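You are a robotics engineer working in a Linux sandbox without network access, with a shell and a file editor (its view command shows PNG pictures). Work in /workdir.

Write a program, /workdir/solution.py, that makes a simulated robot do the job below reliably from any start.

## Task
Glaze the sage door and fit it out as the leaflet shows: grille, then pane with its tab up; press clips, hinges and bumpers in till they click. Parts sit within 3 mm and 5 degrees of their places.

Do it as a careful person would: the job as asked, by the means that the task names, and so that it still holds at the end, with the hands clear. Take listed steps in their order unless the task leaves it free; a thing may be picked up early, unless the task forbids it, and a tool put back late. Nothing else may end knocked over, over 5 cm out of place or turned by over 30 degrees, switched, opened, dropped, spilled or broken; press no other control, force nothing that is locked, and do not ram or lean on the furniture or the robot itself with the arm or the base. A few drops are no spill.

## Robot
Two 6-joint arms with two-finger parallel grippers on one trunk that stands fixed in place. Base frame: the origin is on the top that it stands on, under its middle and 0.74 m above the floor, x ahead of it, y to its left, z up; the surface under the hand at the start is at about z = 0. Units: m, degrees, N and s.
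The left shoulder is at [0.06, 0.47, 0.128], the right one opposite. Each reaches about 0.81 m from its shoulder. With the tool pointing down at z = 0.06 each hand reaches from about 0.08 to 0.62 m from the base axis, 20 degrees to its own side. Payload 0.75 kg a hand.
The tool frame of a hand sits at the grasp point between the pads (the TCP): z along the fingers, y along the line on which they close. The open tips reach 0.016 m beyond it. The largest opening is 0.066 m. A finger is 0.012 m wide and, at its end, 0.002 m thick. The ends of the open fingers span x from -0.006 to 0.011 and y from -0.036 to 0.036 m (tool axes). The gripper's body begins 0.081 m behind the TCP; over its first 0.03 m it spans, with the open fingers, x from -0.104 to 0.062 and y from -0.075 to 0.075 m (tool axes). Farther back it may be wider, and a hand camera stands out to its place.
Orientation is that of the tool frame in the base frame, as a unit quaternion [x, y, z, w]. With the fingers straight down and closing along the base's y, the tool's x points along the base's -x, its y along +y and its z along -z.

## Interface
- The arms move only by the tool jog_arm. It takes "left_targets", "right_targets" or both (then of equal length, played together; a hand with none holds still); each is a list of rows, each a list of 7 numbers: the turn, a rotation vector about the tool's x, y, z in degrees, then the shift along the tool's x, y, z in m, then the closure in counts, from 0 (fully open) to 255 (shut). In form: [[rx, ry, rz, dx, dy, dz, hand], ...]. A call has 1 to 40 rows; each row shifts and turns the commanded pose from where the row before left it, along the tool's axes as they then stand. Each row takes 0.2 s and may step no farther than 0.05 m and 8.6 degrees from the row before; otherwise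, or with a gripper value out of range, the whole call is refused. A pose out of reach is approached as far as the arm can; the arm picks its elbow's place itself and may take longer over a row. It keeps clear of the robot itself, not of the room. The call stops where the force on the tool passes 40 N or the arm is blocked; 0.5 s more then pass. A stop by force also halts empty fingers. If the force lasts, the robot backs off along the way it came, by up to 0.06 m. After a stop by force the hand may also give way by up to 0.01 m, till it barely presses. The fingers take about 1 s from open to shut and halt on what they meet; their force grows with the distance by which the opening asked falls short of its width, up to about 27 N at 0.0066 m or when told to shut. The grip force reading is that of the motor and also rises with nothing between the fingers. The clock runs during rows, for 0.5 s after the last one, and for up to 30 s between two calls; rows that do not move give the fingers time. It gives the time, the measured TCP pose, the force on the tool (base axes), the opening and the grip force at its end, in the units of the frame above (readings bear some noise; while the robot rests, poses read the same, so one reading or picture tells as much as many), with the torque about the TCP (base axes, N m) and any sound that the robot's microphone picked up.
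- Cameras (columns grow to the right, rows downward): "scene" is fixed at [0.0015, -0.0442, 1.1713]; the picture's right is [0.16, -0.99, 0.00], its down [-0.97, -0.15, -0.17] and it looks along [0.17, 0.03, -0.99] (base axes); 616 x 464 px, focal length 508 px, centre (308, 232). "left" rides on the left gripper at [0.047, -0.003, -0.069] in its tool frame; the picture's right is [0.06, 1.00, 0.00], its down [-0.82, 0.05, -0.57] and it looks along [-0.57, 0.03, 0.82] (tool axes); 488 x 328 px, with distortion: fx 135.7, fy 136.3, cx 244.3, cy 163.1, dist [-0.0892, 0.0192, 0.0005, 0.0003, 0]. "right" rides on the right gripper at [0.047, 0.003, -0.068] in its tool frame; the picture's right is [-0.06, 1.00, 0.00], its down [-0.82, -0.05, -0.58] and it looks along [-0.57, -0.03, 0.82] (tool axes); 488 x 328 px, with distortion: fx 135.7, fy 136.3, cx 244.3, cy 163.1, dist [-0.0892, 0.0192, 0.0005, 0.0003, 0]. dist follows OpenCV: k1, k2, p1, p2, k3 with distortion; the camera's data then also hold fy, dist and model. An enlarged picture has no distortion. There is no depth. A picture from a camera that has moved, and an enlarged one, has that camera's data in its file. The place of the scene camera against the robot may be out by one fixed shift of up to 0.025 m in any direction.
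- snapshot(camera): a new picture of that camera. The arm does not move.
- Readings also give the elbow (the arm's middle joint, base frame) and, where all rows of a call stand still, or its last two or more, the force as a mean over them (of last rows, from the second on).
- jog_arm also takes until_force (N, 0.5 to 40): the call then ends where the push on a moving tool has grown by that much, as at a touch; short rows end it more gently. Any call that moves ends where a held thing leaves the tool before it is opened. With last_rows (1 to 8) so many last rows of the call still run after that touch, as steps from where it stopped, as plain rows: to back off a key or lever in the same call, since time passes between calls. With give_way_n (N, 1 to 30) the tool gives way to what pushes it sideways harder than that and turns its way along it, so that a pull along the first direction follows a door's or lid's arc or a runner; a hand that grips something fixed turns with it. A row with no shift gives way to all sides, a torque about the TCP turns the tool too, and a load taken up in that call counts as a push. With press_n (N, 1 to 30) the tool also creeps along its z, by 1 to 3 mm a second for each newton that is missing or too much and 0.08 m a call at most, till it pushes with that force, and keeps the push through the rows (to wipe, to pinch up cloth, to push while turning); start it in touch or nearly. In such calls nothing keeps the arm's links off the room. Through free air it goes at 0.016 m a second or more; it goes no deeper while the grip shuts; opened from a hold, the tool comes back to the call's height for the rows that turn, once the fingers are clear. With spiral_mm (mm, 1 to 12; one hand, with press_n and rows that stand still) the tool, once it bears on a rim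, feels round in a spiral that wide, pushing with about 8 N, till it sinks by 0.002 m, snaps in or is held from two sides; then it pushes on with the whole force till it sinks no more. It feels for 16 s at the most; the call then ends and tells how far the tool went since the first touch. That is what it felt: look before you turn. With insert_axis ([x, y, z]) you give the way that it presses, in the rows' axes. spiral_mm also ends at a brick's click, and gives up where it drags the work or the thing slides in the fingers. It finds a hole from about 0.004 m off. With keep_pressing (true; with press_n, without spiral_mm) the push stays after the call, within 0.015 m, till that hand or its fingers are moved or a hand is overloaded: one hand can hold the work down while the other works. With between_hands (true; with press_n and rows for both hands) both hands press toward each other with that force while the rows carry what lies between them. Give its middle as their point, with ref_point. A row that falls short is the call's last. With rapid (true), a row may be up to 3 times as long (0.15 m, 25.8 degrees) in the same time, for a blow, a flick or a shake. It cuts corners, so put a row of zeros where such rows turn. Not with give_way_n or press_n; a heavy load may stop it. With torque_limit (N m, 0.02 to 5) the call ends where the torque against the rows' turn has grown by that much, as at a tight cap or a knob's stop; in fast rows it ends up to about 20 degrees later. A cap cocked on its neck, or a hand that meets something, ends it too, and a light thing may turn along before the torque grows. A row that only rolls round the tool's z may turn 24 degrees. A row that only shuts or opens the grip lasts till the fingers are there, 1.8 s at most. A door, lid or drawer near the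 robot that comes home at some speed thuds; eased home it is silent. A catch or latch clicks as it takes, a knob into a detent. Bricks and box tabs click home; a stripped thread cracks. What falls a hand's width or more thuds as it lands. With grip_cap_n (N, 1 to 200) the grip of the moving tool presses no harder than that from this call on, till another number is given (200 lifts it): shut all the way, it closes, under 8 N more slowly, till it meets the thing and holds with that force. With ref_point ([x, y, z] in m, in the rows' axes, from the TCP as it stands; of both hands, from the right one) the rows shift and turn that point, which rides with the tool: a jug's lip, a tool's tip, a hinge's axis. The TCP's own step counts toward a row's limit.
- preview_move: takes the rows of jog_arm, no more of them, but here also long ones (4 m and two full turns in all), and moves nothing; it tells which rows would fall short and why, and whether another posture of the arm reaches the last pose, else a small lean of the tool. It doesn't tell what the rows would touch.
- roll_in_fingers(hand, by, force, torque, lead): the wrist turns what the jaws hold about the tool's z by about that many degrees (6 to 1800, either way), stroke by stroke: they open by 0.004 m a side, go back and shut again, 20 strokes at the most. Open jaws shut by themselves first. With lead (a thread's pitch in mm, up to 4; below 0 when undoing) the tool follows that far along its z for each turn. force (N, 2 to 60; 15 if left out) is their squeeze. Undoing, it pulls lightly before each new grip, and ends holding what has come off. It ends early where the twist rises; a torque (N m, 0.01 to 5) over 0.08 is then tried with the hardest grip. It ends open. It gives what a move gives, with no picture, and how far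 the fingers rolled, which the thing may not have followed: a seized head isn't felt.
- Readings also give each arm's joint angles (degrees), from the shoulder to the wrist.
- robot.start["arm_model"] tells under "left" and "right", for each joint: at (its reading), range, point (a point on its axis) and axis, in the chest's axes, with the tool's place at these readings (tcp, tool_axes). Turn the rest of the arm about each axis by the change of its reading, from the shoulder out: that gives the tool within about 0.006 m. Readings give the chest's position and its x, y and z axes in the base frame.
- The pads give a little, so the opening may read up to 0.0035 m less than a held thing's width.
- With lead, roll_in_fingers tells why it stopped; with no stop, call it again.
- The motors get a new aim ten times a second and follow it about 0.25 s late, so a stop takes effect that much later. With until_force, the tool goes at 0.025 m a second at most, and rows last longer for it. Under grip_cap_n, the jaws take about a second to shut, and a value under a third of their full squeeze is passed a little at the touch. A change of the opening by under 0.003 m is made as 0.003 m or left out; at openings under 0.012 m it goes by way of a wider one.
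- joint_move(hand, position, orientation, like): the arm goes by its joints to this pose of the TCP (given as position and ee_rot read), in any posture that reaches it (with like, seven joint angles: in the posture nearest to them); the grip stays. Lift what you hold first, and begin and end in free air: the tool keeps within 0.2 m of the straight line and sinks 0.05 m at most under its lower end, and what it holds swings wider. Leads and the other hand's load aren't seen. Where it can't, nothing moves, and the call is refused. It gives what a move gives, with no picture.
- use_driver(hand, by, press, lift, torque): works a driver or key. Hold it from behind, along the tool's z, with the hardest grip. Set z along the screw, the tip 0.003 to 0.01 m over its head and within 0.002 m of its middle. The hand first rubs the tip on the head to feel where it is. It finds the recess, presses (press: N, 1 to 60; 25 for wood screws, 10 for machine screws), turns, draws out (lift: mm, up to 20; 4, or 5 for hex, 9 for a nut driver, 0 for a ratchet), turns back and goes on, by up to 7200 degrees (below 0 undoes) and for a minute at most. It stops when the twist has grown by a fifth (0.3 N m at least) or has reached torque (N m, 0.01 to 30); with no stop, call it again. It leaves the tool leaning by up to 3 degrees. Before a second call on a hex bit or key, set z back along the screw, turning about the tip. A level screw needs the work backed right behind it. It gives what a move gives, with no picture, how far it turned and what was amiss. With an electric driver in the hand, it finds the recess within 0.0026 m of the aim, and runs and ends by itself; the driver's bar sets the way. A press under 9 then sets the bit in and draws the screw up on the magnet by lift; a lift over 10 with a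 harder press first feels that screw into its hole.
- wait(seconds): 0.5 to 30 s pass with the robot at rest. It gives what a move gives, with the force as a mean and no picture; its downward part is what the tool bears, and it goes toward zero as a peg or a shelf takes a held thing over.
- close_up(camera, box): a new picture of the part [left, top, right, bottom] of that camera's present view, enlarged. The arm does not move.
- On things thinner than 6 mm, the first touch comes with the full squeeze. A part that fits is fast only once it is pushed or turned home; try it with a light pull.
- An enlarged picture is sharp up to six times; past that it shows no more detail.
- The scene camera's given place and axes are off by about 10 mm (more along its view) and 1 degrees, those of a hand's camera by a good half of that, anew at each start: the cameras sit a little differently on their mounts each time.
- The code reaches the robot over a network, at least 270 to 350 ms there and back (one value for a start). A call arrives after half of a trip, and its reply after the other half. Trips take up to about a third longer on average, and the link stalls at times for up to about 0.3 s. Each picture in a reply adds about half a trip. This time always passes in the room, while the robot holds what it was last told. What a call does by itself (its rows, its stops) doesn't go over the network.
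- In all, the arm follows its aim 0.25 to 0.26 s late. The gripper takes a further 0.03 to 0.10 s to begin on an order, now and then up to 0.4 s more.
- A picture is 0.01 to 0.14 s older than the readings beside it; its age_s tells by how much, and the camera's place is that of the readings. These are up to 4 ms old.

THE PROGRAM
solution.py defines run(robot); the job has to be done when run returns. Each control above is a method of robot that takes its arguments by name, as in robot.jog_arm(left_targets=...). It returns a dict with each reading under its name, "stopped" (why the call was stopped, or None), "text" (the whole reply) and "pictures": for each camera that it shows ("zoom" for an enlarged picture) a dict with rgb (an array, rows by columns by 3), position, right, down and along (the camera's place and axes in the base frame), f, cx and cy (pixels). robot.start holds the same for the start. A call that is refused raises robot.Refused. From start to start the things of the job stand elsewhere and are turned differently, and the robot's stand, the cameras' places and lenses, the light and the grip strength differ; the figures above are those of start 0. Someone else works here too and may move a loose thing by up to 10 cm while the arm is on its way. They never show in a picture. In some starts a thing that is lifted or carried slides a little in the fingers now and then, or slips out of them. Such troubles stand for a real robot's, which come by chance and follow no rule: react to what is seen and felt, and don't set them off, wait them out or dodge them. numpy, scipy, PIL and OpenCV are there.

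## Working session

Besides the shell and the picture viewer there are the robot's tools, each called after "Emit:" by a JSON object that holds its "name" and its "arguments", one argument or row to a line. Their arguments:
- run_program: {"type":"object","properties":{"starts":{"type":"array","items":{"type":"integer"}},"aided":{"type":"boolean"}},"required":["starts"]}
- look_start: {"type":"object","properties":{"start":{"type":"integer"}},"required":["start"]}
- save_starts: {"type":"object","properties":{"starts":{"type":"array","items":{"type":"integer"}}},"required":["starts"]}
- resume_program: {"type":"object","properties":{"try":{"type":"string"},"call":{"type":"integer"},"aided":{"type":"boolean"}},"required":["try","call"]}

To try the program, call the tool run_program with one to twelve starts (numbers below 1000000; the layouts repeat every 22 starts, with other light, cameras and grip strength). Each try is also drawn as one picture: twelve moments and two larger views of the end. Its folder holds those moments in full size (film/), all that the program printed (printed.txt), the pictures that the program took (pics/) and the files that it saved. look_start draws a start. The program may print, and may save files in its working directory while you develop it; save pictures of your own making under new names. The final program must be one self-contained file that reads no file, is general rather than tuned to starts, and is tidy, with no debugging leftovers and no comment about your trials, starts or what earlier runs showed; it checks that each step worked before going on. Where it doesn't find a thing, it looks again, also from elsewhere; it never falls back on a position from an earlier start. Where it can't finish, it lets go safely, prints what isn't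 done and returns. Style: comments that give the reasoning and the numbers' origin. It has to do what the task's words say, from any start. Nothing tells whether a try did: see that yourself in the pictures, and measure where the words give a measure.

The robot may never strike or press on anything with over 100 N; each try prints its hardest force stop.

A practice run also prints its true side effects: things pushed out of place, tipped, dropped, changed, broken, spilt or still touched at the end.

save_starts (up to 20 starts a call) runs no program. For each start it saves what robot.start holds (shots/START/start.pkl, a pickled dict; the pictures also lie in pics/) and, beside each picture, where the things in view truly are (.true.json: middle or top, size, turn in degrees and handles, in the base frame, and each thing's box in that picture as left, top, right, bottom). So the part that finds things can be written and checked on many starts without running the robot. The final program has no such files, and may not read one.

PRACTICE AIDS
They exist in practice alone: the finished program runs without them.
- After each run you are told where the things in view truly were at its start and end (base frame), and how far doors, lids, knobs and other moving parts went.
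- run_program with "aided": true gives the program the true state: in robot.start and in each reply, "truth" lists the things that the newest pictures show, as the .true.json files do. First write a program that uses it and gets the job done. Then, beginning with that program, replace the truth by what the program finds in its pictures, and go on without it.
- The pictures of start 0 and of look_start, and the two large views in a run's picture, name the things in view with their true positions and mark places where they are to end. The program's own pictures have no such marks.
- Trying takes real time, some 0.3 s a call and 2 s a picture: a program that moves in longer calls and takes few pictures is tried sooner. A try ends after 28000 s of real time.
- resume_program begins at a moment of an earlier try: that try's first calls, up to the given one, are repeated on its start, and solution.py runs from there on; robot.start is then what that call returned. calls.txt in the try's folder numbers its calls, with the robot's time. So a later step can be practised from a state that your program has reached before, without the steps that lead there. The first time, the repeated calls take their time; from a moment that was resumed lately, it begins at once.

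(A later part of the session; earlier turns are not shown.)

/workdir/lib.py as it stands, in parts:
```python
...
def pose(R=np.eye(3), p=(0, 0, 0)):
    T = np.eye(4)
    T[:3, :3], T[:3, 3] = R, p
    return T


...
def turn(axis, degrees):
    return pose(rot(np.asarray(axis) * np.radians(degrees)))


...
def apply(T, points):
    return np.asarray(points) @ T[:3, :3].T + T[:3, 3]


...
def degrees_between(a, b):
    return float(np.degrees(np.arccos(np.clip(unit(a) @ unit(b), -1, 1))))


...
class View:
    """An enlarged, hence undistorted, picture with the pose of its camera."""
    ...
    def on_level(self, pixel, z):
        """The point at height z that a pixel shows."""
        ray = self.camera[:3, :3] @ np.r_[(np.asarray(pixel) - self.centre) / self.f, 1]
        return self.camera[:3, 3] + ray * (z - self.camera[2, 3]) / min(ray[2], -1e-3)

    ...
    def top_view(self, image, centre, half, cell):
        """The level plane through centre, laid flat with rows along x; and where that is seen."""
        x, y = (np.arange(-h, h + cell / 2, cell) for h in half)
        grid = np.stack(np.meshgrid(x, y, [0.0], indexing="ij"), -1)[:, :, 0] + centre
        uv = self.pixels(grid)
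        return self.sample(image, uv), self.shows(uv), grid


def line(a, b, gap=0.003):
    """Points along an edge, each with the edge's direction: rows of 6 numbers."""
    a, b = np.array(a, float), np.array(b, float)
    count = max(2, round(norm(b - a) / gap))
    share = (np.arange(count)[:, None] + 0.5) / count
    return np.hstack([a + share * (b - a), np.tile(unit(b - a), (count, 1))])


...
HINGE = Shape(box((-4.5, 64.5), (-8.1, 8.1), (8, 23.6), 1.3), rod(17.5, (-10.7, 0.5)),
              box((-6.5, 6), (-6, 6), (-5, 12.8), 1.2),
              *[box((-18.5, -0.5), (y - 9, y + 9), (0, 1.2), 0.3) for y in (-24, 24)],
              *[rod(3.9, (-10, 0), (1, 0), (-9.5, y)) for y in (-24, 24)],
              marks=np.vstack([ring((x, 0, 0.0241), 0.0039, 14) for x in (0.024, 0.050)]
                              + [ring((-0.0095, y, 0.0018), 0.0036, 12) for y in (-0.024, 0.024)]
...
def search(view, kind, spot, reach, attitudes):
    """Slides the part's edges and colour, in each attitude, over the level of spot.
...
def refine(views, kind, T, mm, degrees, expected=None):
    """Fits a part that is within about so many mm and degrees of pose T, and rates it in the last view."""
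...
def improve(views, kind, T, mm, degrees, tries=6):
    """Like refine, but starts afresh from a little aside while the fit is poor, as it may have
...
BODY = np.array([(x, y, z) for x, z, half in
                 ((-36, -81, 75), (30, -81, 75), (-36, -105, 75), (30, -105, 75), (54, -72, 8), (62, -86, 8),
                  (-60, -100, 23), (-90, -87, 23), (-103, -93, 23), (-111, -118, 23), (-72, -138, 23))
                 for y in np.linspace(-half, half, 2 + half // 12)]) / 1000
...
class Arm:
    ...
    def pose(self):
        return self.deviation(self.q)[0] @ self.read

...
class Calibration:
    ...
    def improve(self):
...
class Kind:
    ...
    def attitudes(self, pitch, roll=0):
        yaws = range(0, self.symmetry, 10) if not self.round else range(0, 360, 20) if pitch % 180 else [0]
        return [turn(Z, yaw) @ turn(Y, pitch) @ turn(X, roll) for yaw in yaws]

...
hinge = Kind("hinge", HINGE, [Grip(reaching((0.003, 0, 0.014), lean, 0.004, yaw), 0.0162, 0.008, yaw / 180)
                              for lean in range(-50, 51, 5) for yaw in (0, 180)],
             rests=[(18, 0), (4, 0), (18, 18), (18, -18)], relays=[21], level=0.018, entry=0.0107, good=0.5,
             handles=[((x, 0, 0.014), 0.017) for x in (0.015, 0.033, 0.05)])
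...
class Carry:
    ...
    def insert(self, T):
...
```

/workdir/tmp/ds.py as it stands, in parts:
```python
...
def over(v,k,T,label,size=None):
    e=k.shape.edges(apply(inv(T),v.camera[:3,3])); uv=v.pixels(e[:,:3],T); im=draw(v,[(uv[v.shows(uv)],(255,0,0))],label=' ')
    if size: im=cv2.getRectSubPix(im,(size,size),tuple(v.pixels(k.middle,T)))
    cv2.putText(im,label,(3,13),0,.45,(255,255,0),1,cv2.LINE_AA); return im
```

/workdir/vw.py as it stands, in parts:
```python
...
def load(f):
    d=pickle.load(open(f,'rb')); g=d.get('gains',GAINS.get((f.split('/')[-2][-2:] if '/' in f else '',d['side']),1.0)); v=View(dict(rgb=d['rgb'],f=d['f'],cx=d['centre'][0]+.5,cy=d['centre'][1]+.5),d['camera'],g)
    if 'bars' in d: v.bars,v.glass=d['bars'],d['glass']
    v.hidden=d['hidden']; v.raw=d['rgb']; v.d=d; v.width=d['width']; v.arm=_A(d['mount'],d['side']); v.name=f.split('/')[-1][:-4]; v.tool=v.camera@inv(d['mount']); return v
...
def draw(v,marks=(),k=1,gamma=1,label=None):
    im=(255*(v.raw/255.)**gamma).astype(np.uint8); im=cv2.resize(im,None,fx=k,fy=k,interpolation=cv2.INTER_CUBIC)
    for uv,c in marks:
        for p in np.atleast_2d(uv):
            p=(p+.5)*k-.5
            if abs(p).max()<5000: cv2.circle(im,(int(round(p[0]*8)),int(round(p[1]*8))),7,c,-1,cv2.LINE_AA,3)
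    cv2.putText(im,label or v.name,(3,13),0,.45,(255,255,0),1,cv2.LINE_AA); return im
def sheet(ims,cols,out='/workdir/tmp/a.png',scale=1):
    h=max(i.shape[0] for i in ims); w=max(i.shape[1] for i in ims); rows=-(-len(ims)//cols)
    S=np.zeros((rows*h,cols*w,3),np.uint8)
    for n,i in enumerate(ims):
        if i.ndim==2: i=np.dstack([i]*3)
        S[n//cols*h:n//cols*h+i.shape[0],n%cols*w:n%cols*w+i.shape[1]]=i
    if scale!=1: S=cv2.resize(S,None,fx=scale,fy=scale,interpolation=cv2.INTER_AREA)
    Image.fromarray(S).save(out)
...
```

View /workdir/tmp/a.png

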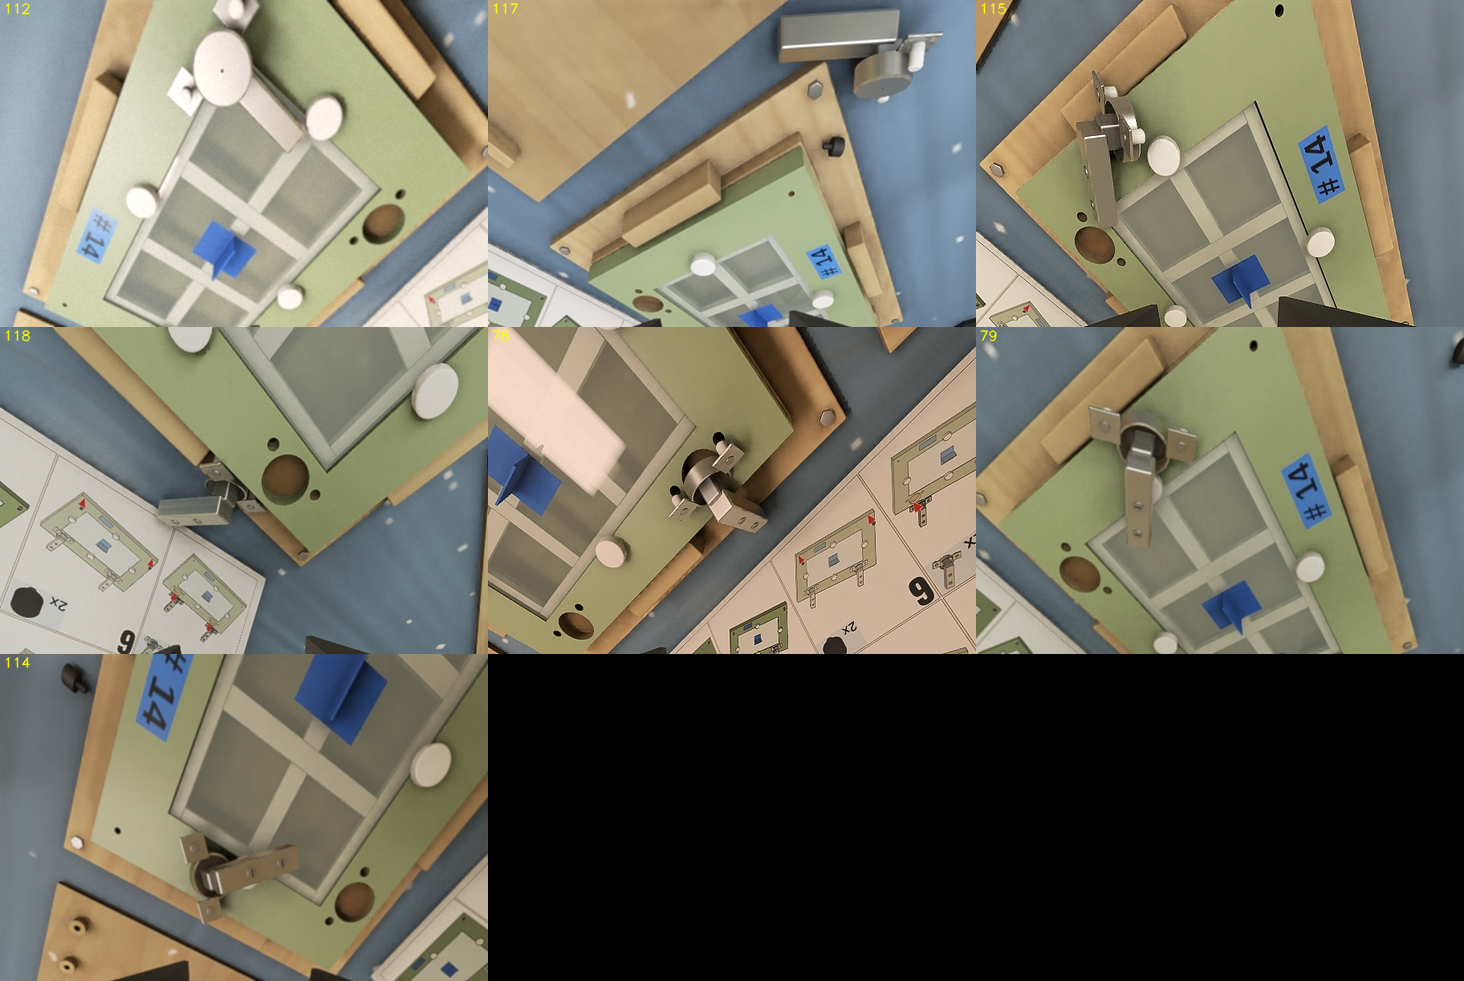

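```bash
cd /workdir && cat > tmp/t_h2.py <<'EOF'
import sys; sys.path.insert(0,'/workdir')
from vw import *
from scipy.spatial import ConvexHull
P=HINGE.points; H=ConvexHull(P)
from scipy.optimize import minimize
for com in ((0.012,0,0.006),(0.02,0,0.009),(0.026,0,0.012)):
    com=np.array(com)
    def h(x):
        R=(turn(Y,x[0])@turn(X,x[1]))[:3,:3]; return -((P-com)@R[2]).min()*1e3
    found={}
    for p in range(-80,81,10):
        for r in range(0,181,10):
            x=np.array([p,r],float)
            for step in (2,1,.5,.25):
                for _ in range(200):
                    c=[x+step*np.array([np.cos(a),np.sin(a)]) for a in np.arange(0,6.28,.2618)]; v=[h(k) for k in c]
                    if min(v)<h(x)-1e-6: x=c[int(np.argmin(v))]
                    else: break
            key=(round(x[0]/6)*6,round(abs(x[1])/6)*6); found.setdefault(key,[]).append(x)
    print(com)
    for k,v in sorted(found.items(),key=lambda kv:-len(kv[1]))[:8]:
        x=v[0]; print('  ',x.round(1),len(v),'tilt',round(degrees_between((turn(Y,x[0])@turn(X,x[1]))[:3,2],Z)),'h',round(h(x),1))
EOF
python3 tmp/t_h2.py; cat tmp/ds.py | head -40
```

```text
[0.01 0.   0.01]
   [22.2  0. ] 90 tilt 22 h 17.5
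   [ -0.  138.9] 75 tilt 139 h 18.1
   [0. 0.] 39 tilt 0 h 16.7
   [ -0.  179.9] 35 tilt 180 h 17.2
   [-57.1 180.1] 19 tilt 123 h 22.9
   [-123.   -0.] 18 tilt 123 h 22.9
   [-57. 180.] 12 tilt 123 h 22.9
   [20.9 89.9] 11 tilt 90 h 25.8
[0.02 0.   0.01]
   [22.3  0. ] 118 tilt 22 h 17.3
   [ -0.  180.1] 73 tilt 180 h 14.2
   [ -0.  138.8] 72 tilt 139 h 15.8
   [-180.   -0.] 16 tilt 180 h 14.2
   [20.9 89.9] 15 tilt 90 h 23.0
   [21.9 80.5] 7 tilt 81 h 23.4
   [-90.  70.] 3 tilt 90 h 38.4
   [19.9 93.6] 3 tilt 93 h 23.0
[0.03 0.   0.01]
   [22.3  0. ] 91 tilt 22 h 17.8
   [ -0.  180.1] 86 tilt 180 h 11.2
   [ -0.  138.9] 84 tilt 139 h 13.5
   [20.4 34.8] 22 tilt 40 h 19.6
   [-180.   -0.] 15 tilt 180 h 11.2
   [-90.  70.] 3 tilt 90 h 44.4
   [90. 90.] 3 tilt 90 h 38.1
   [-90.  60.] 2 tilt 90 h 44.4
import sys; sys.path[:0]=['/workdir']
from vw import *
def truths(n,name):
    tr=[]
    for t in pickle.load(open(f'/workdir/data/{n}/things.pkl','rb'))['things']:
        if name in t['name'] and 'centre' in t and not any(norm(np.array(t['centre'])-u['centre'])<.008 for u in tr): tr.append(t)
    return tr
def off(n):
    d=[t for t in truths(n,'sage door')][0]['centre']; return (door(n)[:3,3]-d)*[1,1,0]
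def door(n): return pickle.load(open(f'/workdir/data/{n}/things.pkl','rb'))['door']
K={k.name:k for k in GLAZING+FITTINGS}
def over(v,k,T,label,size=None):
    e=k.shape.edges(apply(inv(T),v.camera[:3,3])); uv=v.pixels(e[:,:3],T); im=draw(v,[(uv[v.shows(uv)],(255,0,0))],label=' ')
    if size: im=cv2.getRectSubPix(im,(size,size),tuple(v.pixels(k.middle,T)))
    cv2.putText(im,label,(3,13),0,.45,(255,255,0),1,cv2.LINE_AA); return im
```

```bash
cd /workdir && cat > tmp/t_h3.py <<'EOF'
import sys; sys.path.insert(0,'/workdir')
from tmp.ds import *
import re,time
cases={'112':(442,0),'117':(558,0),'115':(624,0),'118':(479,1),'78':(482,0),'79':(494,1),'114':(533,0)}
RESTS=[(18,0),(4,0),(18,18),(18,-18),(-20,0),(-42,0),(40,0),(20,40),(20,-40),(15,62),(15,-62),(20,85),(20,-85),(0,139),(0,-139),(0,180)]
ims=[]
for s,(n,i) in cases.items():
    fs=[f for f in sorted(glob.glob(f'runs/035_start{s}/v*_scan.pkl'),key=lambda f:int(re.search(r'/v(\d+)',f).group(1))) if int(re.search(r'/v(\d+)',f).group(1))>=n]
    v=load(fs[0]); c=np.array([t for t in v.d['truth'] if t['name']=='press-in hinge'][i]['centre'])
    v.hidden[:]=0
    out=[]; t0=time.time()
    for r in RESTS:
        sc,T=search(v,hinge,c,0.045,hinge.attitudes(*r)); fit=refine([v],hinge,T,5,7)
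        out.append((fit.merit,sc,r,fit))
    print(s,round(time.time()-t0,1),[(r,round(sc,1),round(m,2)) for m,sc,r,f in out])
    m,sc,r,f=max(out,key=lambda o:o[0]); f=improve([v],hinge,f.T,5,7)
    ims.append(over(v,hinge,f.T,f'{s} {r} {f.merit:.2f} t{degrees_between(f.T[:3,2],Z):.0f}',260))
sheet(ims,4)
EOF
python3 tmp/t_h3.py
```

```text
112 2.3 [((18, 0), 4.9, 0.28), ((4, 0), 5.0, 0.32), ((18, 18), 3.9, 0.25), ((18, -18), 4.6, 0.42), ((-20, 0), 4.3, 0.39), ((-42, 0), 3.6, 0.23), ((40, 0), 4.1, 0.26), ((20, 40), 2.7, 0.24), ((20, -40), 3.3, 0.28), ((15, 62), 3.1, 0.31), ((15, -62), 3.7, 0.19), ((20, 85), 4.0, 0.42), ((20, -85), 4.1, 0.28), ((0, 139), 3.3, 0.24), ((0, -139), 3.4, 0.28), ((0, 180), 4.9, 0.68)]
117 2.2 [((18, 0), 3.1, 0.2), ((4, 0), 3.7, 0.35), ((18, 18), 3.7, 0.3), ((18, -18), 3.4, 0.24), ((-20, 0), 3.3, 0.33), ((-42, 0), 2.9, 0.36), ((40, 0), 2.8, 0.33), ((20, 40), 3.9, 0.36), ((20, -40), 3.8, 0.31), ((15, 62), 3.8, 0.2), ((15, -62), 3.9, 0.59), ((20, 85), 3.7, 0.32), ((20, -85), 3.6, 0.29), ((0, 139), 5.5, 0.76), ((0, -139), 3.6, 0.41), ((0, 180), 3.1, 0.22)]
115 2.1 [((18, 0), 3.9, 0.29), ((4, 0), 3.9, 0.27), ((18, 18), 3.4, 0.31), ((18, -18), 3.4, 0.3), ((-20, 0), 3.6, 0.17), ((-42, 0), 3.7, 0.24), ((40, 0), 4.1, 0.47), ((20, 40), 2.9, 0.4), ((20, -40), 3.0, 0.32), ((15, 62), 3.2, 0.72), ((15, -62), 3.3, 0.32), ((20, 85), 3.8, 0.43), ((20, -85), 4.3, 0.45), ((0, 139), 2.9, 0.31), ((0, -139), 3.1, 0.46), ((0, 180), 3.3, 0.31)]
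118 2.2 [((18, 0), 3.1, 0.21), ((4, 0), 2.8, 0.28), ((18, 18), 3.4, 0.3), ((18, -18), 3.2, 0.46), ((-20, 0), 2.5, 0.26), ((-42, 0), 2.9, 0.2), ((40, 0), 2.9, 0.2), ((20, 40), 3.7, 0.31), ((20, -40), 3.8, 0.23), ((15, 62), 4.0, 0.37), ((15, -62), 3.8, 0.26), ((20, 85), 3.2, 0.31), ((20, -85), 3.1, 0.2), ((0, 139), 3.0, 0.27), ((0, -139), 3.6, 0.29), ((0, 180), 3.1, 0.22)]
78 2.2 [((18, 0), 3.8, 0.37), ((4, 0), 4.1, 0.37), ((18, 18), 3.9, 0.4), ((18, -18), 4.1, 0.35), ((-20, 0), 3.6, 0.3), ((-42, 0), 3.7, 0.31), ((40, 0), 3.1, 0.38), ((20, 40), 3.7, 0.35), ((20, -40), 4.0, 0.36), ((15, 62), 4.7, 0.33), ((15, -62), 5.1, 0.37), ((20, 85), 5.1, 0.39), ((20, -85), 4.4, 0.32), ((0, 139), 3.5, 0.31), ((0, -139), 3.8, 0.24), ((0, 180), 3.2, 0.27)]
79 2.2 [((18, 0), 4.3, 0.69), ((4, 0), 4.3, 0.49), ((18, 18), 3.3, 0.71), ((18, -18), 3.7, 0.58), ((-20, 0), 3.5, 0.45), ((-42, 0), 3.3, 0.4), ((40, 0), 3.4, 0.47), ((20, 40), 2.9, 0.21), ((20, -40), 2.7, 0.22), ((15, 62), 3.5, 0.3), ((15, -62), 3.0, 0.26), ((20, 85), 3.6, 0.22), ((20, -85), 3.7, 0.3), ((0, 139), 3.0, 0.39), ((0, -139), 2.9, 0.27), ((0, 180), 3.1, 0.5)]
114 2.2 [((18, 0), 5.5, 0.65), ((4, 0), 4.6, 0.58), ((18, 18), 4.3, 0.61), ((18, -18), 3.9, 0.44), ((-20, 0), 4.1, 0.44), ((-42, 0), 3.1, 0.38), ((40, 0), 4.6, 0.62), ((20, 40), 3.0, 0.33), ((20, -40), 2.9, 0.41), ((15, 62), 3.2, 0.36), ((15, -62), 3.4, 0.42), ((20, 85), 3.0, 0.33), ((20, -85), 3.3, 0.29), ((0, 139), 2.8, 0.47), ((0, -139), 2.8, 0.37), ((0, 180), 3.4, 0.52)]
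```

View /workdir/tmp/a.png

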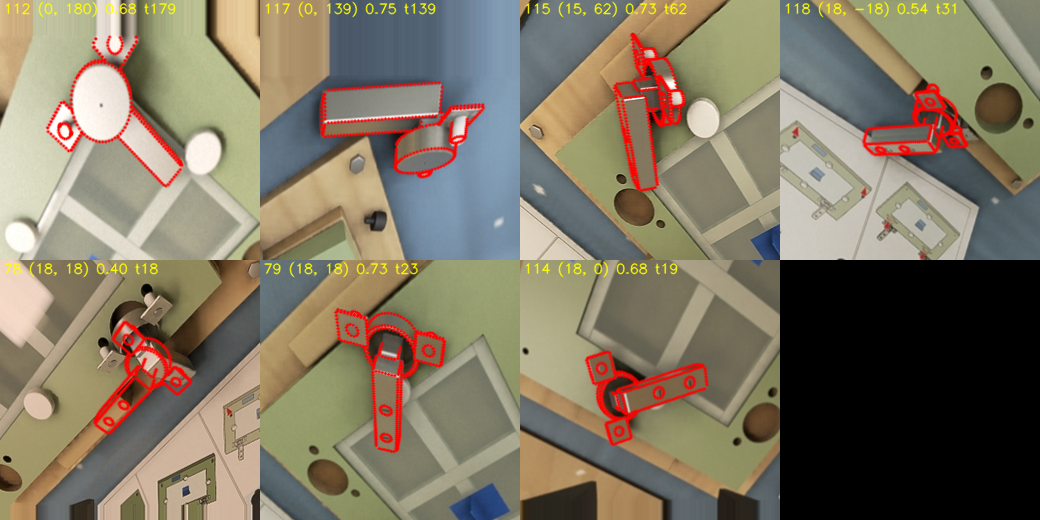

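```bash
cd /workdir && grep -n "DROPPED\|TROUBLE" runs/035_start119/log.txt | tail -4; awk '/DROPPED/{n=NR} {a[NR]=$0} END{for(i=n-3;i<n+14;i++)print a[i]}' runs/035_start119/log.txt | cut -c1-200; echo; grep -n "blocked" runs/035_start118/log.txt runs/035_start11[0-79]/log.txt | cut -c1-200 | head; grep "blocked" runs/035_start118/mycalls.txt | cut -c1-200 | head -5
```

```text
132:DROPPED 214 [0.3734, 0.5606, 0.146] None
133:TROUBLE 214 the left arm stopped on its way (the held thing left the tool)
174:DROPPED 262 [0.2525, -0.1117, 0.1023] None
175:TROUBLE 262 the right arm stopped on its way (the held thing left the tool)
  in hand 260 0.740 0.902 [ 0.05  0.17  0.4   3.13 -1.44  0.  ] w 22.300
    unturned 0.607 0.643 [-0.12 -0.02  0.53  1.53 -0.   -0.  ]
    unturned 0.577 0.581 [-0.14 -0.16  0.59  0.   -0.    0.  ]
DROPPED 262 [0.2525, -0.1117, 0.1023] None
TROUBLE 262 the right arm stopped on its way (the held thing left the tool)
scan 266 [ 0.28 -0.06  0.01] []
scan 268 [ 0.28 -0.24  0.01] []
scan 270 [ 0.1  -0.06  0.01] [('clip', np.float64(0.58), 68, -180, 14), ('clip', np.float64(0.32), 193, -137, 12)]
  examine clip 272 0.692 0.861 [  66.8 -181.1   12.5  111.3   93.9  -31.1]
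  examine clip 274 0.492 0.731 [  66.6 -181.1   11.8 -133.3   94.2  -30.8]
  examined clip [(np.float64(0.69), np.float64(0.43)), (np.float64(0.49), np.float64(0.68))] [  66.7 -181.1   11.8 -133.4   94.1  -30.9]
scan 276 [ 0.1  -0.24  0.01] []
scan 278 [ 0.46 -0.06  0.01] []
scan 281 [0.28 0.12 0.01] []
scan 284 [ 0.46 -0.24  0.01] []
scan 287 [0.1  0.12 0.01] []
scan 289 [0.46 0.12 0.01] []

runs/035_start118/log.txt:552:TROUBLE 830 the left arm stopped on its way (the arm was blocked (hand on something outside))
runs/035_start117/log.txt:343:  blocked 444 [-2.85 -4.18 -8.62  1.13 -0.56  0.63] [-0.9 -3.2  6.7]
830 jog_arm {'left_targets': 10} t=2206.8 p=[0.3975, 0.5983, 0.3003] F=[-6.3, -4.2, -3.9] w=0.0 g=24.5 stop=stopped in row 8 (left hand): the arm was blocked (hand on something outside); the commanded
```

```bash
cd /workdir && sed -n 826,834p runs/035_start118/mycalls.txt | cut -c1-330; sed -n 548,556p runs/035_start118/log.txt | cut -c1-200; python3 - <<'EOF'
from PIL import Image
import glob
fs=sorted(glob.glob('/workdir/runs/035_start118/film/*')); print([f.split('/')[-1] for f in fs])
im=Image.open('/workdir/runs/035_start118/film.png'); print(im.size); im.thumbnail((1300,1300)); im.save('/workdir/tmp/a.png')
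EOF
```

```text
826 close_up {'camera': 'right', 'box': [160, 29, 326, 141]} 
827 jog_arm {'right_targets': 18} t=2196.7 p=[0.3418, -0.4754, 0.2361] F=[-0.5, -0.5, 0.5] w=0.0321 g=0.1 stop=None {"right joints allow a turn about the tool's z of": [170.0, -170.0]}
828 jog_arm {'left_targets': 20} t=2201.6 p=[0.5101, 0.6041, 0.2934] F=[-6.8, -7.3, -4.1] w=0.0 g=24.4 stop=None {"left joints allow a turn about the tool's z of": [100.0, -240.0]}
829 close_up {'camera': 'left', 'box': [165, 14, 341, 132]} 
830 jog_arm {'left_targets': 10} t=2206.8 p=[0.3975, 0.5983, 0.3003] F=[-6.3, -4.2, -3.9] w=0.0 g=24.5 stop=stopped in row 8 (left hand): the arm was blocked (hand on something outside); the commanded pose is now the measured one {"left joints allow a turn about the tool's z of": [100.0, -240.0], 'stops so far': 1, 'stopped in r
831 jog_arm {'left_targets': 23} t=2212.3 p=[0.4071, 0.0683, 0.2837] F=[0.9, -2.5, 2.2] w=0.0 g=24.0 stop=None {"left joints allow a turn about the tool's z of": [170.0, -170.0], 'stops so far': 1}
832 close_up {'camera': 'left', 'box': [160, 30, 331, 145]} 
833 jog_arm {'left_targets': 18} t=2222.2 p=[0.3496, 0.4619, 0.2367] F=[0.3, -0.8, -0.5] w=0.0 g=24.9 stop=None {"left joints allow a turn about the tool's z of": [170.0, -170.0], 'stops so far': 1}
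834 jog_arm {'right_targets': 17} t=2226.5 p=[0.453, -0.1605, 0.2732] F=[-5.0, -2.9, -4.4] w=0.0321 g=0.0 stop=None {"right joints allow a turn about the tool's z of": [40.0, -300.0], 'stops so far': 1}
scan 821 [ 0.46 -0.6   0.01] [('hinge', np.float64(0.31), 431, -538, 24), ('hinge', np.float64(0.31), 431, -538, 24)]
scan 824 [0.1  0.48 0.01] [('hinge', np.float64(0.34), 212, 473, 18), ('hinge', np.float64(0.31), 180, 372, 16)]
scan 826 [ 0.28 -0.6   0.01] []
scan 829 [0.46 0.66 0.01] [('hinge', np.float64(0.32), 323, 650, 13)]
TROUBLE 830 the left arm stopped on its way (the arm was blocked (hand on something outside))
scan 832 [0.47 0.   0.02] [('hinge', np.float64(0.35), 406, -53, 72), ('hinge', np.float64(0.33), 446, 69, 15), ('hinge', np.float64(0.38), 384, 74, 19)]
scan 835 [ 0.46 -0.06  0.01] [('hinge', np.float64(0.35), 414, -59, 63), ('hinge', np.float64(0.44), 456, -49, 11), ('hinge', np.float64(0.42), 474, -137, 8)]
scan 838 [0.46 0.12 0.01] [('hinge', np.float64(0.36), 467, 97, 6), ('hinge', np.float64(0.42), 317, 103, 15)]
scan 841 [ 0.28 -0.06  0.01] [('hinge', np.float64(0.39), 313, -6, 61), ('hinge', np.float64(0.37), 407, -21, 52)]
['00_0s.png', '01_52s.png', '02_112s.png', '03_243s.png', '04_384s.png', '05_587s.png', '06_817s.png', '07_1010s.png', '08_1260s.png', '09_1730s.png', '10_2147s.png', '11_2610s.png']
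(1280, 1000)
```

View /workdir/tmp/a.png

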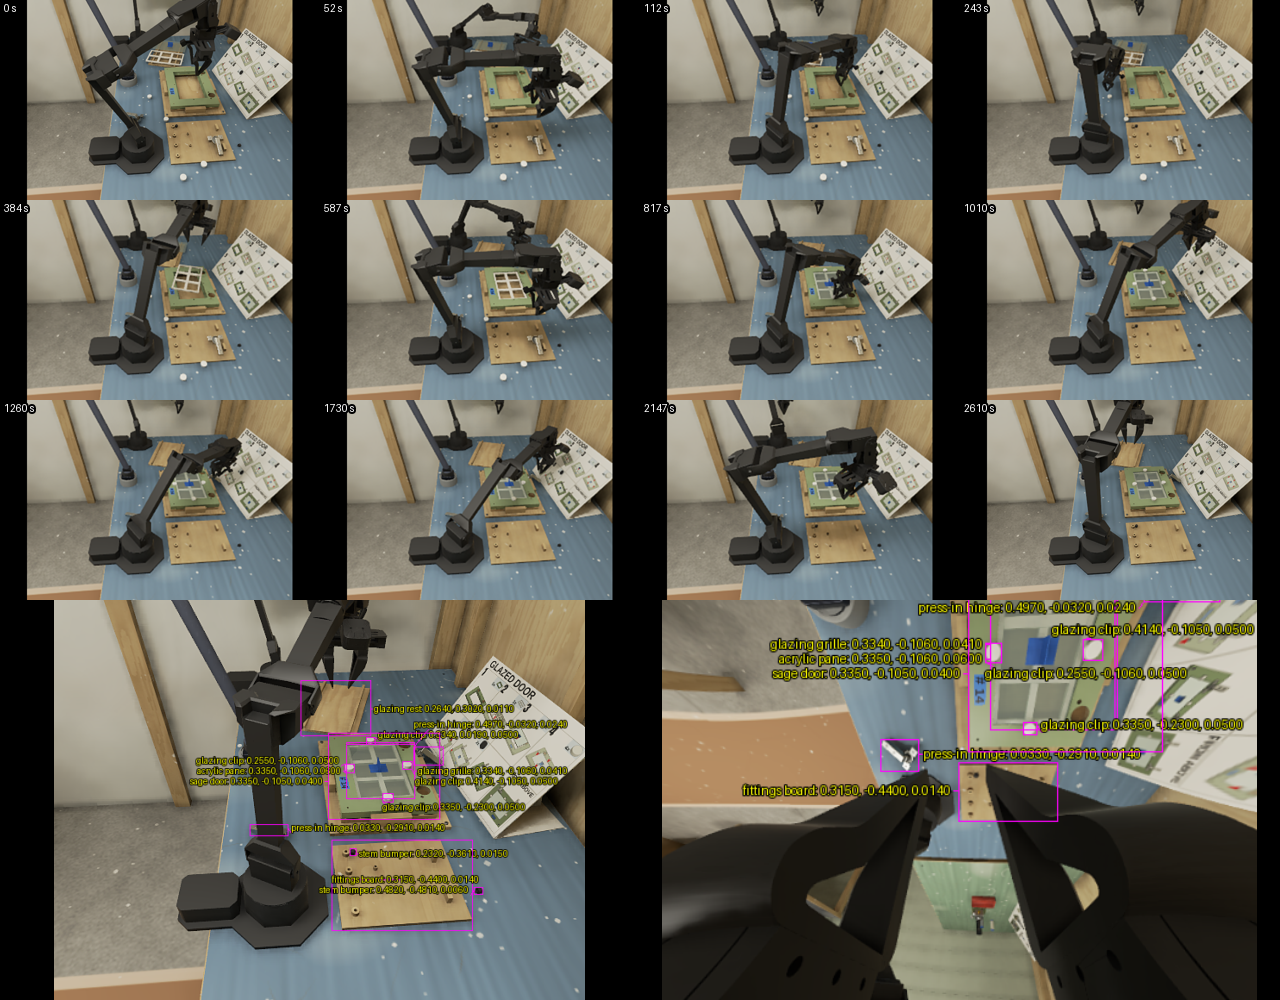

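```bash
cd /workdir && ls runs/035_start118/pics | head -5; ls runs/035_start118/pics | wc -l; python3 - <<'EOF'
import sys; sys.path.insert(0,'/workdir')
from vw import *
v=load('runs/035_start118/v829_scan.pkl'); print(v.tool.round(3)); print(apply(v.tool,BODY).min(0),apply(v.tool,BODY).max(0))
ims=[draw(v)]
for s in (8,0,3,13):
    for c in ('scene',):
        im=np.array(Image.open(glob.glob(f'shots/{s}/pics/*{c}.png')[0]).convert('RGB')); ims.append(cv2.resize(im,(488,367)))
ims.append(np.array(Image.open(glob.glob(f'shots/8/pics/*left.png')[0]).convert('RGB')))
sheet(ims,3)
EOF
```

```text
000_left.json
000_left.png
000_right.json
000_right.png
000_scene.json
694
[[-0.67  0.74 -0.07  0.5 ]
 [ 0.74  0.67  0.05  0.61]
 [ 0.08 -0.02 -1.    0.29]
 [ 0.    0.    0.    1.  ]]
[0.43 0.5  0.37] [0.6  0.68 0.42]
```

View /workdir/tmp/a.png

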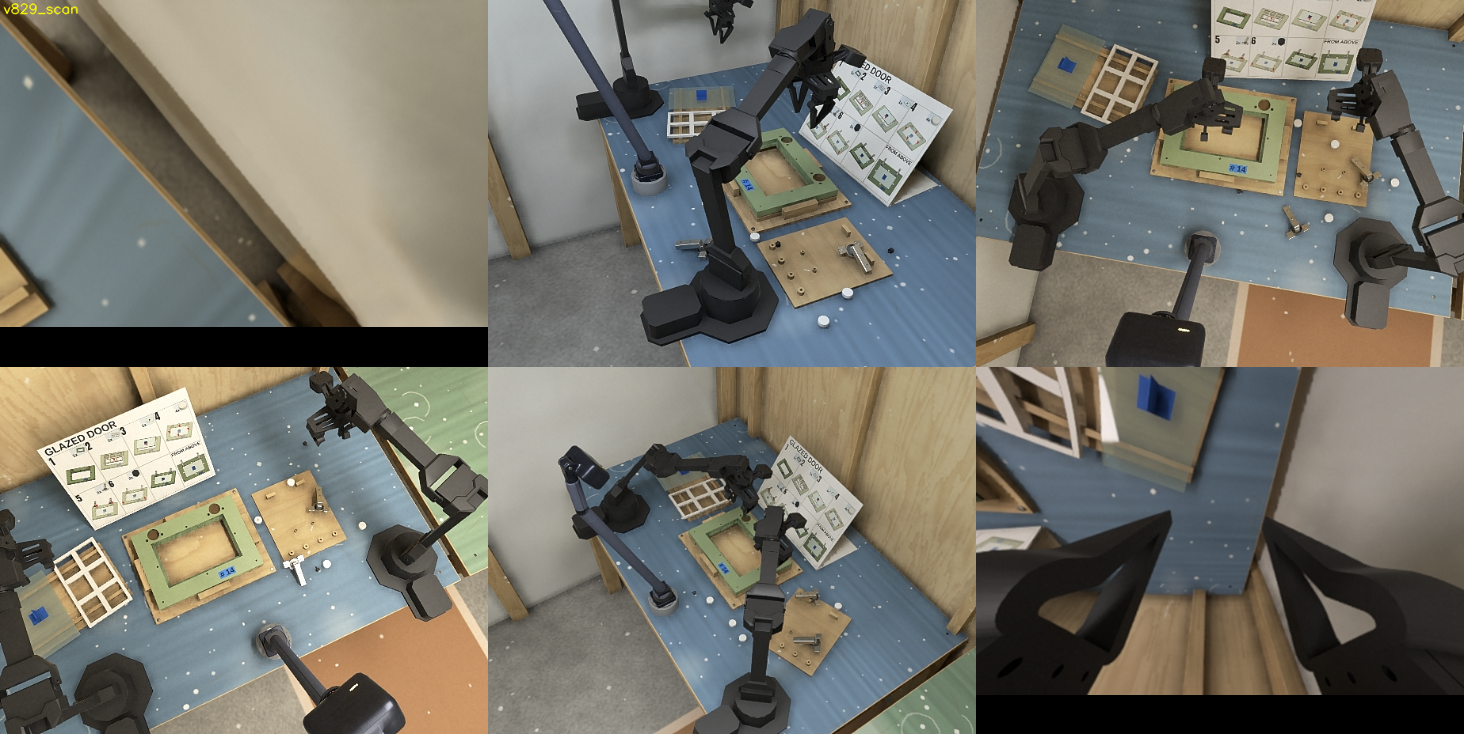

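```bash
cd /workdir && python3 - <<'EOF'
import sys; sys.path.insert(0,'/workdir')
from vw import *
import json
v=load('runs/035_start118/v829_scan.pkl')
print('table edge',[v.on_level(p,0).round(3) for p in ((10,35),(150,177),(290,320))])
print('wall foot', [v.on_level(p,-0.74).round(3) for p in ((70,5),(200,180),(280,265))],[v.on_level(p,-0.74).round(3) for p in ((98,5),(230,175),(350,315))])
print(v.camera[:3,3])
ims=[]
for s in (0,1,2,3,4,5,6,7,8,9,10,11):
    d=pickle.load(open(f'shots/{s}/start.pkl','rb'))['pictures']['scene']
    cam=pose(np.array([d['right'],d['down'],d['along']]).T,d['position']); w=View(d,cam)
    flat,seen,grid=w.top_view(w.raw,np.array([0.4,0.0,0]),(0.5,0.9),0.004)
    flat=(flat*seen[...,None]).astype(np.uint8)
    for y in (-0.7,0.7): cv2.line(flat,(int((y+.9)/.004),0),(int((y+.9)/.004),999),(255,0,0),1)
    cv2.line(flat,(0,int(.85/.004)),(999,int(.85/.004)),(255,0,0),1)
    ims.append(flat[::-1,::-1].copy())
sheet(ims,3)
EOF
```

```text
table edge [array([0.27, 0.59, 0.  ]), array([0.4, 0.6, 0. ]), array([0.59, 0.61, 0.  ])]
wall foot [array([-0.06,  0.66, -0.74]), array([ 0.37,  0.63, -0.74]), array([ 0.7 ,  0.64, -0.74])] [array([-0.02,  0.7 , -0.74]), array([ 0.42,  0.69, -0.74]), array([ 0.98,  0.71, -0.74])]
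[0.47 0.63 0.36]
```

View /workdir/tmp/a.png

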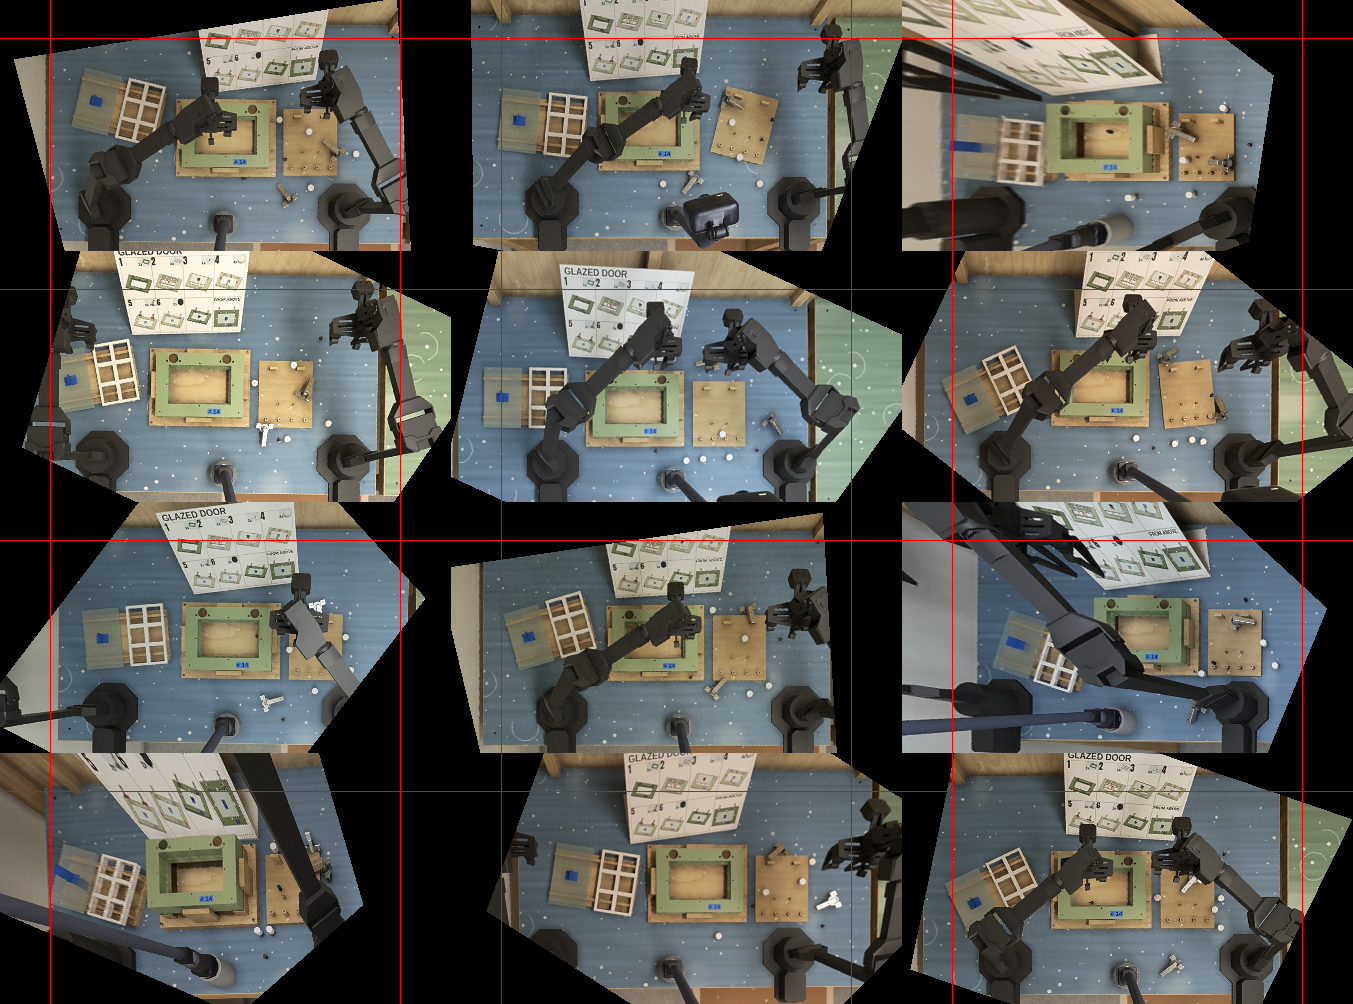

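```bash
cd /workdir && python3 - <<'EOF'
import sys; sys.path.insert(0,'/workdir')
from vw import *
import json
ims=[]
for s in range(22):
    S=pickle.load(open(f'shots/{s}/start.pkl','rb')); d=S['pictures']['scene']
    cam=pose(np.array([d['right'],d['down'],d['along']]).T,d['position']); w=View(d,cam)
    flat,seen,grid=w.top_view(w.rgb,np.array([0.4,0.0,0]),(0.55,1.0),0.004)
    blue=((flat[...,2]-flat[...,0])>12)&seen
    ys=grid[0,:,1]; xs=grid[:,0,0]
    col=blue[(xs>0.0)&(xs<0.7)].mean(0); row=blue[:,(ys>-.6)&(ys<.6)].mean(1)
    sn=seen[(xs>0.0)&(xs<0.7)].mean(0)
    e=ys[col>0.08].max()
    T=json.load(open(glob.glob(f'shots/{s}/pics/*scene.true.json')[0])); T=T if isinstance(T,list) else T['things']
    g={t['name']:t for t in T}
    p=g.get('acrylic pane',{}); r=g.get('glazing rest',{})
    print(s,'edge %.2f'%e,'seen to %.2f'%ys[sn>0.08].max(),'back %.2f'%xs[row>0.05].max(),'pane',p.get('centre'),p.get('yaw'),'rest',r.get('centre'),'left',S['left_position'],S['left_elbow'])
EOF
```

```text
0 edge 0.70 seen to 0.83 back 0.79 pane [0.468, 0.496, 0.036] -13.0 rest None left [0.2865, 0.0289, 0.2428] [0.1581, 0.278, 0.345]
1 edge 0.82 seen to 0.82 back 0.83 pane [0.367, 0.589, 0.036] -6.0 rest None left [0.2887, 0.0126, 0.2425] [0.169, 0.251, 0.312]
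2 edge 0.71 seen to 1.00 back 0.78 pane [0.309, 0.486, 0.036] -6.0 rest [0.3, 0.398, 0.011] left [0.2846, 0.0464, 0.2629] [0.1549, 0.2909, 0.3572]
3 edge 0.64 seen to 0.80 back 0.80 pane [0.35, 0.59, 0.036] 11.0 rest [0.367, 0.503, 0.011] left [0.3961, 0.4694, 0.2397] [0.0989, 0.4699, 0.4309]
4 edge 0.87 seen to 0.92 back 0.71 pane [0.323, 0.661, 0.036] -1.0 rest None left [0.3337, 0.1138, 0.2667] [0.1591, 0.3398, 0.387]
5 edge 0.80 seen to 0.94 back 0.78 pane [0.28, 0.606, 0.036] 25.0 rest None left [0.3398, 0.0934, 0.2428] [0.1668, 0.325, 0.3749]
6 edge 0.66 seen to 0.96 back 0.79 pane [0.334, 0.497, 0.036] 6.0 rest [0.342, 0.409, 0.011] left [0.3964, 0.4697, 0.2967] [0.1071, 0.47, 0.43]
7 edge 0.77 seen to 0.94 back 0.77 pane [0.355, 0.597, 0.036] 16.0 rest None left [0.2868, 0.0303, 0.2429] [0.1581, 0.2799, 0.3469]
8 edge 0.60 seen to 1.00 back 0.81 pane [0.291, 0.386, 0.036] -18.0 rest [0.264, 0.302, 0.011] left [0.3953, 0.4697, 0.203] [0.0989, 0.47, 0.4308]
9 edge 0.70 seen to 1.00 back 0.84 pane [0.373, 0.563, 0.036] -18.0 rest [0.346, 0.48, 0.011] left [0.3961, 0.4696, 0.279] [0.1031, 0.47, 0.431]
10 edge 0.62 seen to 0.74 back 0.82 pane [0.361, 0.383, 0.036] -9.0 rest [0.347, 0.296, 0.011] left [0.3003, 0.4699, 0.3251] [0.0178, 0.4698, 0.431]
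11 edge 0.81 seen to 0.86 back 0.81 pane [0.282, 0.583, 0.036] 25.0 rest [0.319, 0.503, 0.011] left [0.3162, 0.1566, 0.2435] [0.129, 0.385, 0.4142]
12 edge 0.66 seen to 0.75 back 0.69 pane [0.331, 0.484, 0.036] -1.0 rest [0.329, 0.396, 0.011] left [0.396, 0.4693, 0.263] [0.101, 0.47, 0.431]
13 edge 0.76 seen to 1.00 back 0.82 pane [0.372, 0.532, 0.036] -3.0 rest [0.367, 0.444, 0.011] left [0.3466, 0.0647, 0.2421] [0.185, 0.293, 0.3439]
14 edge 0.77 seen to 0.84 back 0.81 pane [0.378, 0.534, 0.036] 5.0 rest None left [0.2886, 0.0153, 0.2424] [0.167, 0.258, 0.3211]
15 edge 0.82 seen to 1.00 back 0.80 pane [0.363, 0.592, 0.036] 2.0 rest [0.365, 0.504, 0.011] left [0.328, 0.1291, 0.2433] [0.147, 0.3599, 0.4002]
16 edge 0.80 seen to 1.00 back 0.75 pane [0.408, 0.59, 0.036] 7.0 rest [0.42, 0.503, 0.011] left [0.3205, 0.1471, 0.2436] [0.135, 0.3769, 0.4091]
17 edge 0.77 seen to 1.00 back 0.79 pane [0.295, 0.586, 0.036] 5.0 rest [0.302, 0.499, 0.011] left [0.3224, 0.1436, 0.2432] [0.138, 0.373, 0.408]
18 edge 0.87 seen to 0.91 back 0.79 pane [0.425, 0.65, 0.036] -8.0 rest None left [0.3091, 0.1718, 0.2763] [0.1221, 0.3959, 0.418]
19 edge 0.74 seen to 0.80 back 0.77 pane [0.321, 0.525, 0.036] -4.0 rest None left [0.2839, 0.0495, 0.2674] [0.154, 0.2941, 0.3598]
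20 edge 0.52 seen to 1.00 back 0.77 pane [0.376, 0.406, 0.036] -4.0 rest [0.37, 0.318, 0.011] left [0.397, 0.471, 0.2992] [0.1081, 0.47, 0.4302]
21 edge 0.84 seen to 1.00 back 0.85 pane [0.322, 0.596, 0.036] 7.0 rest [0.332, 0.508, 0.011] left [0.3279, 0.1295, 0.2432] [0.146, 0.36, 0.3999]
```

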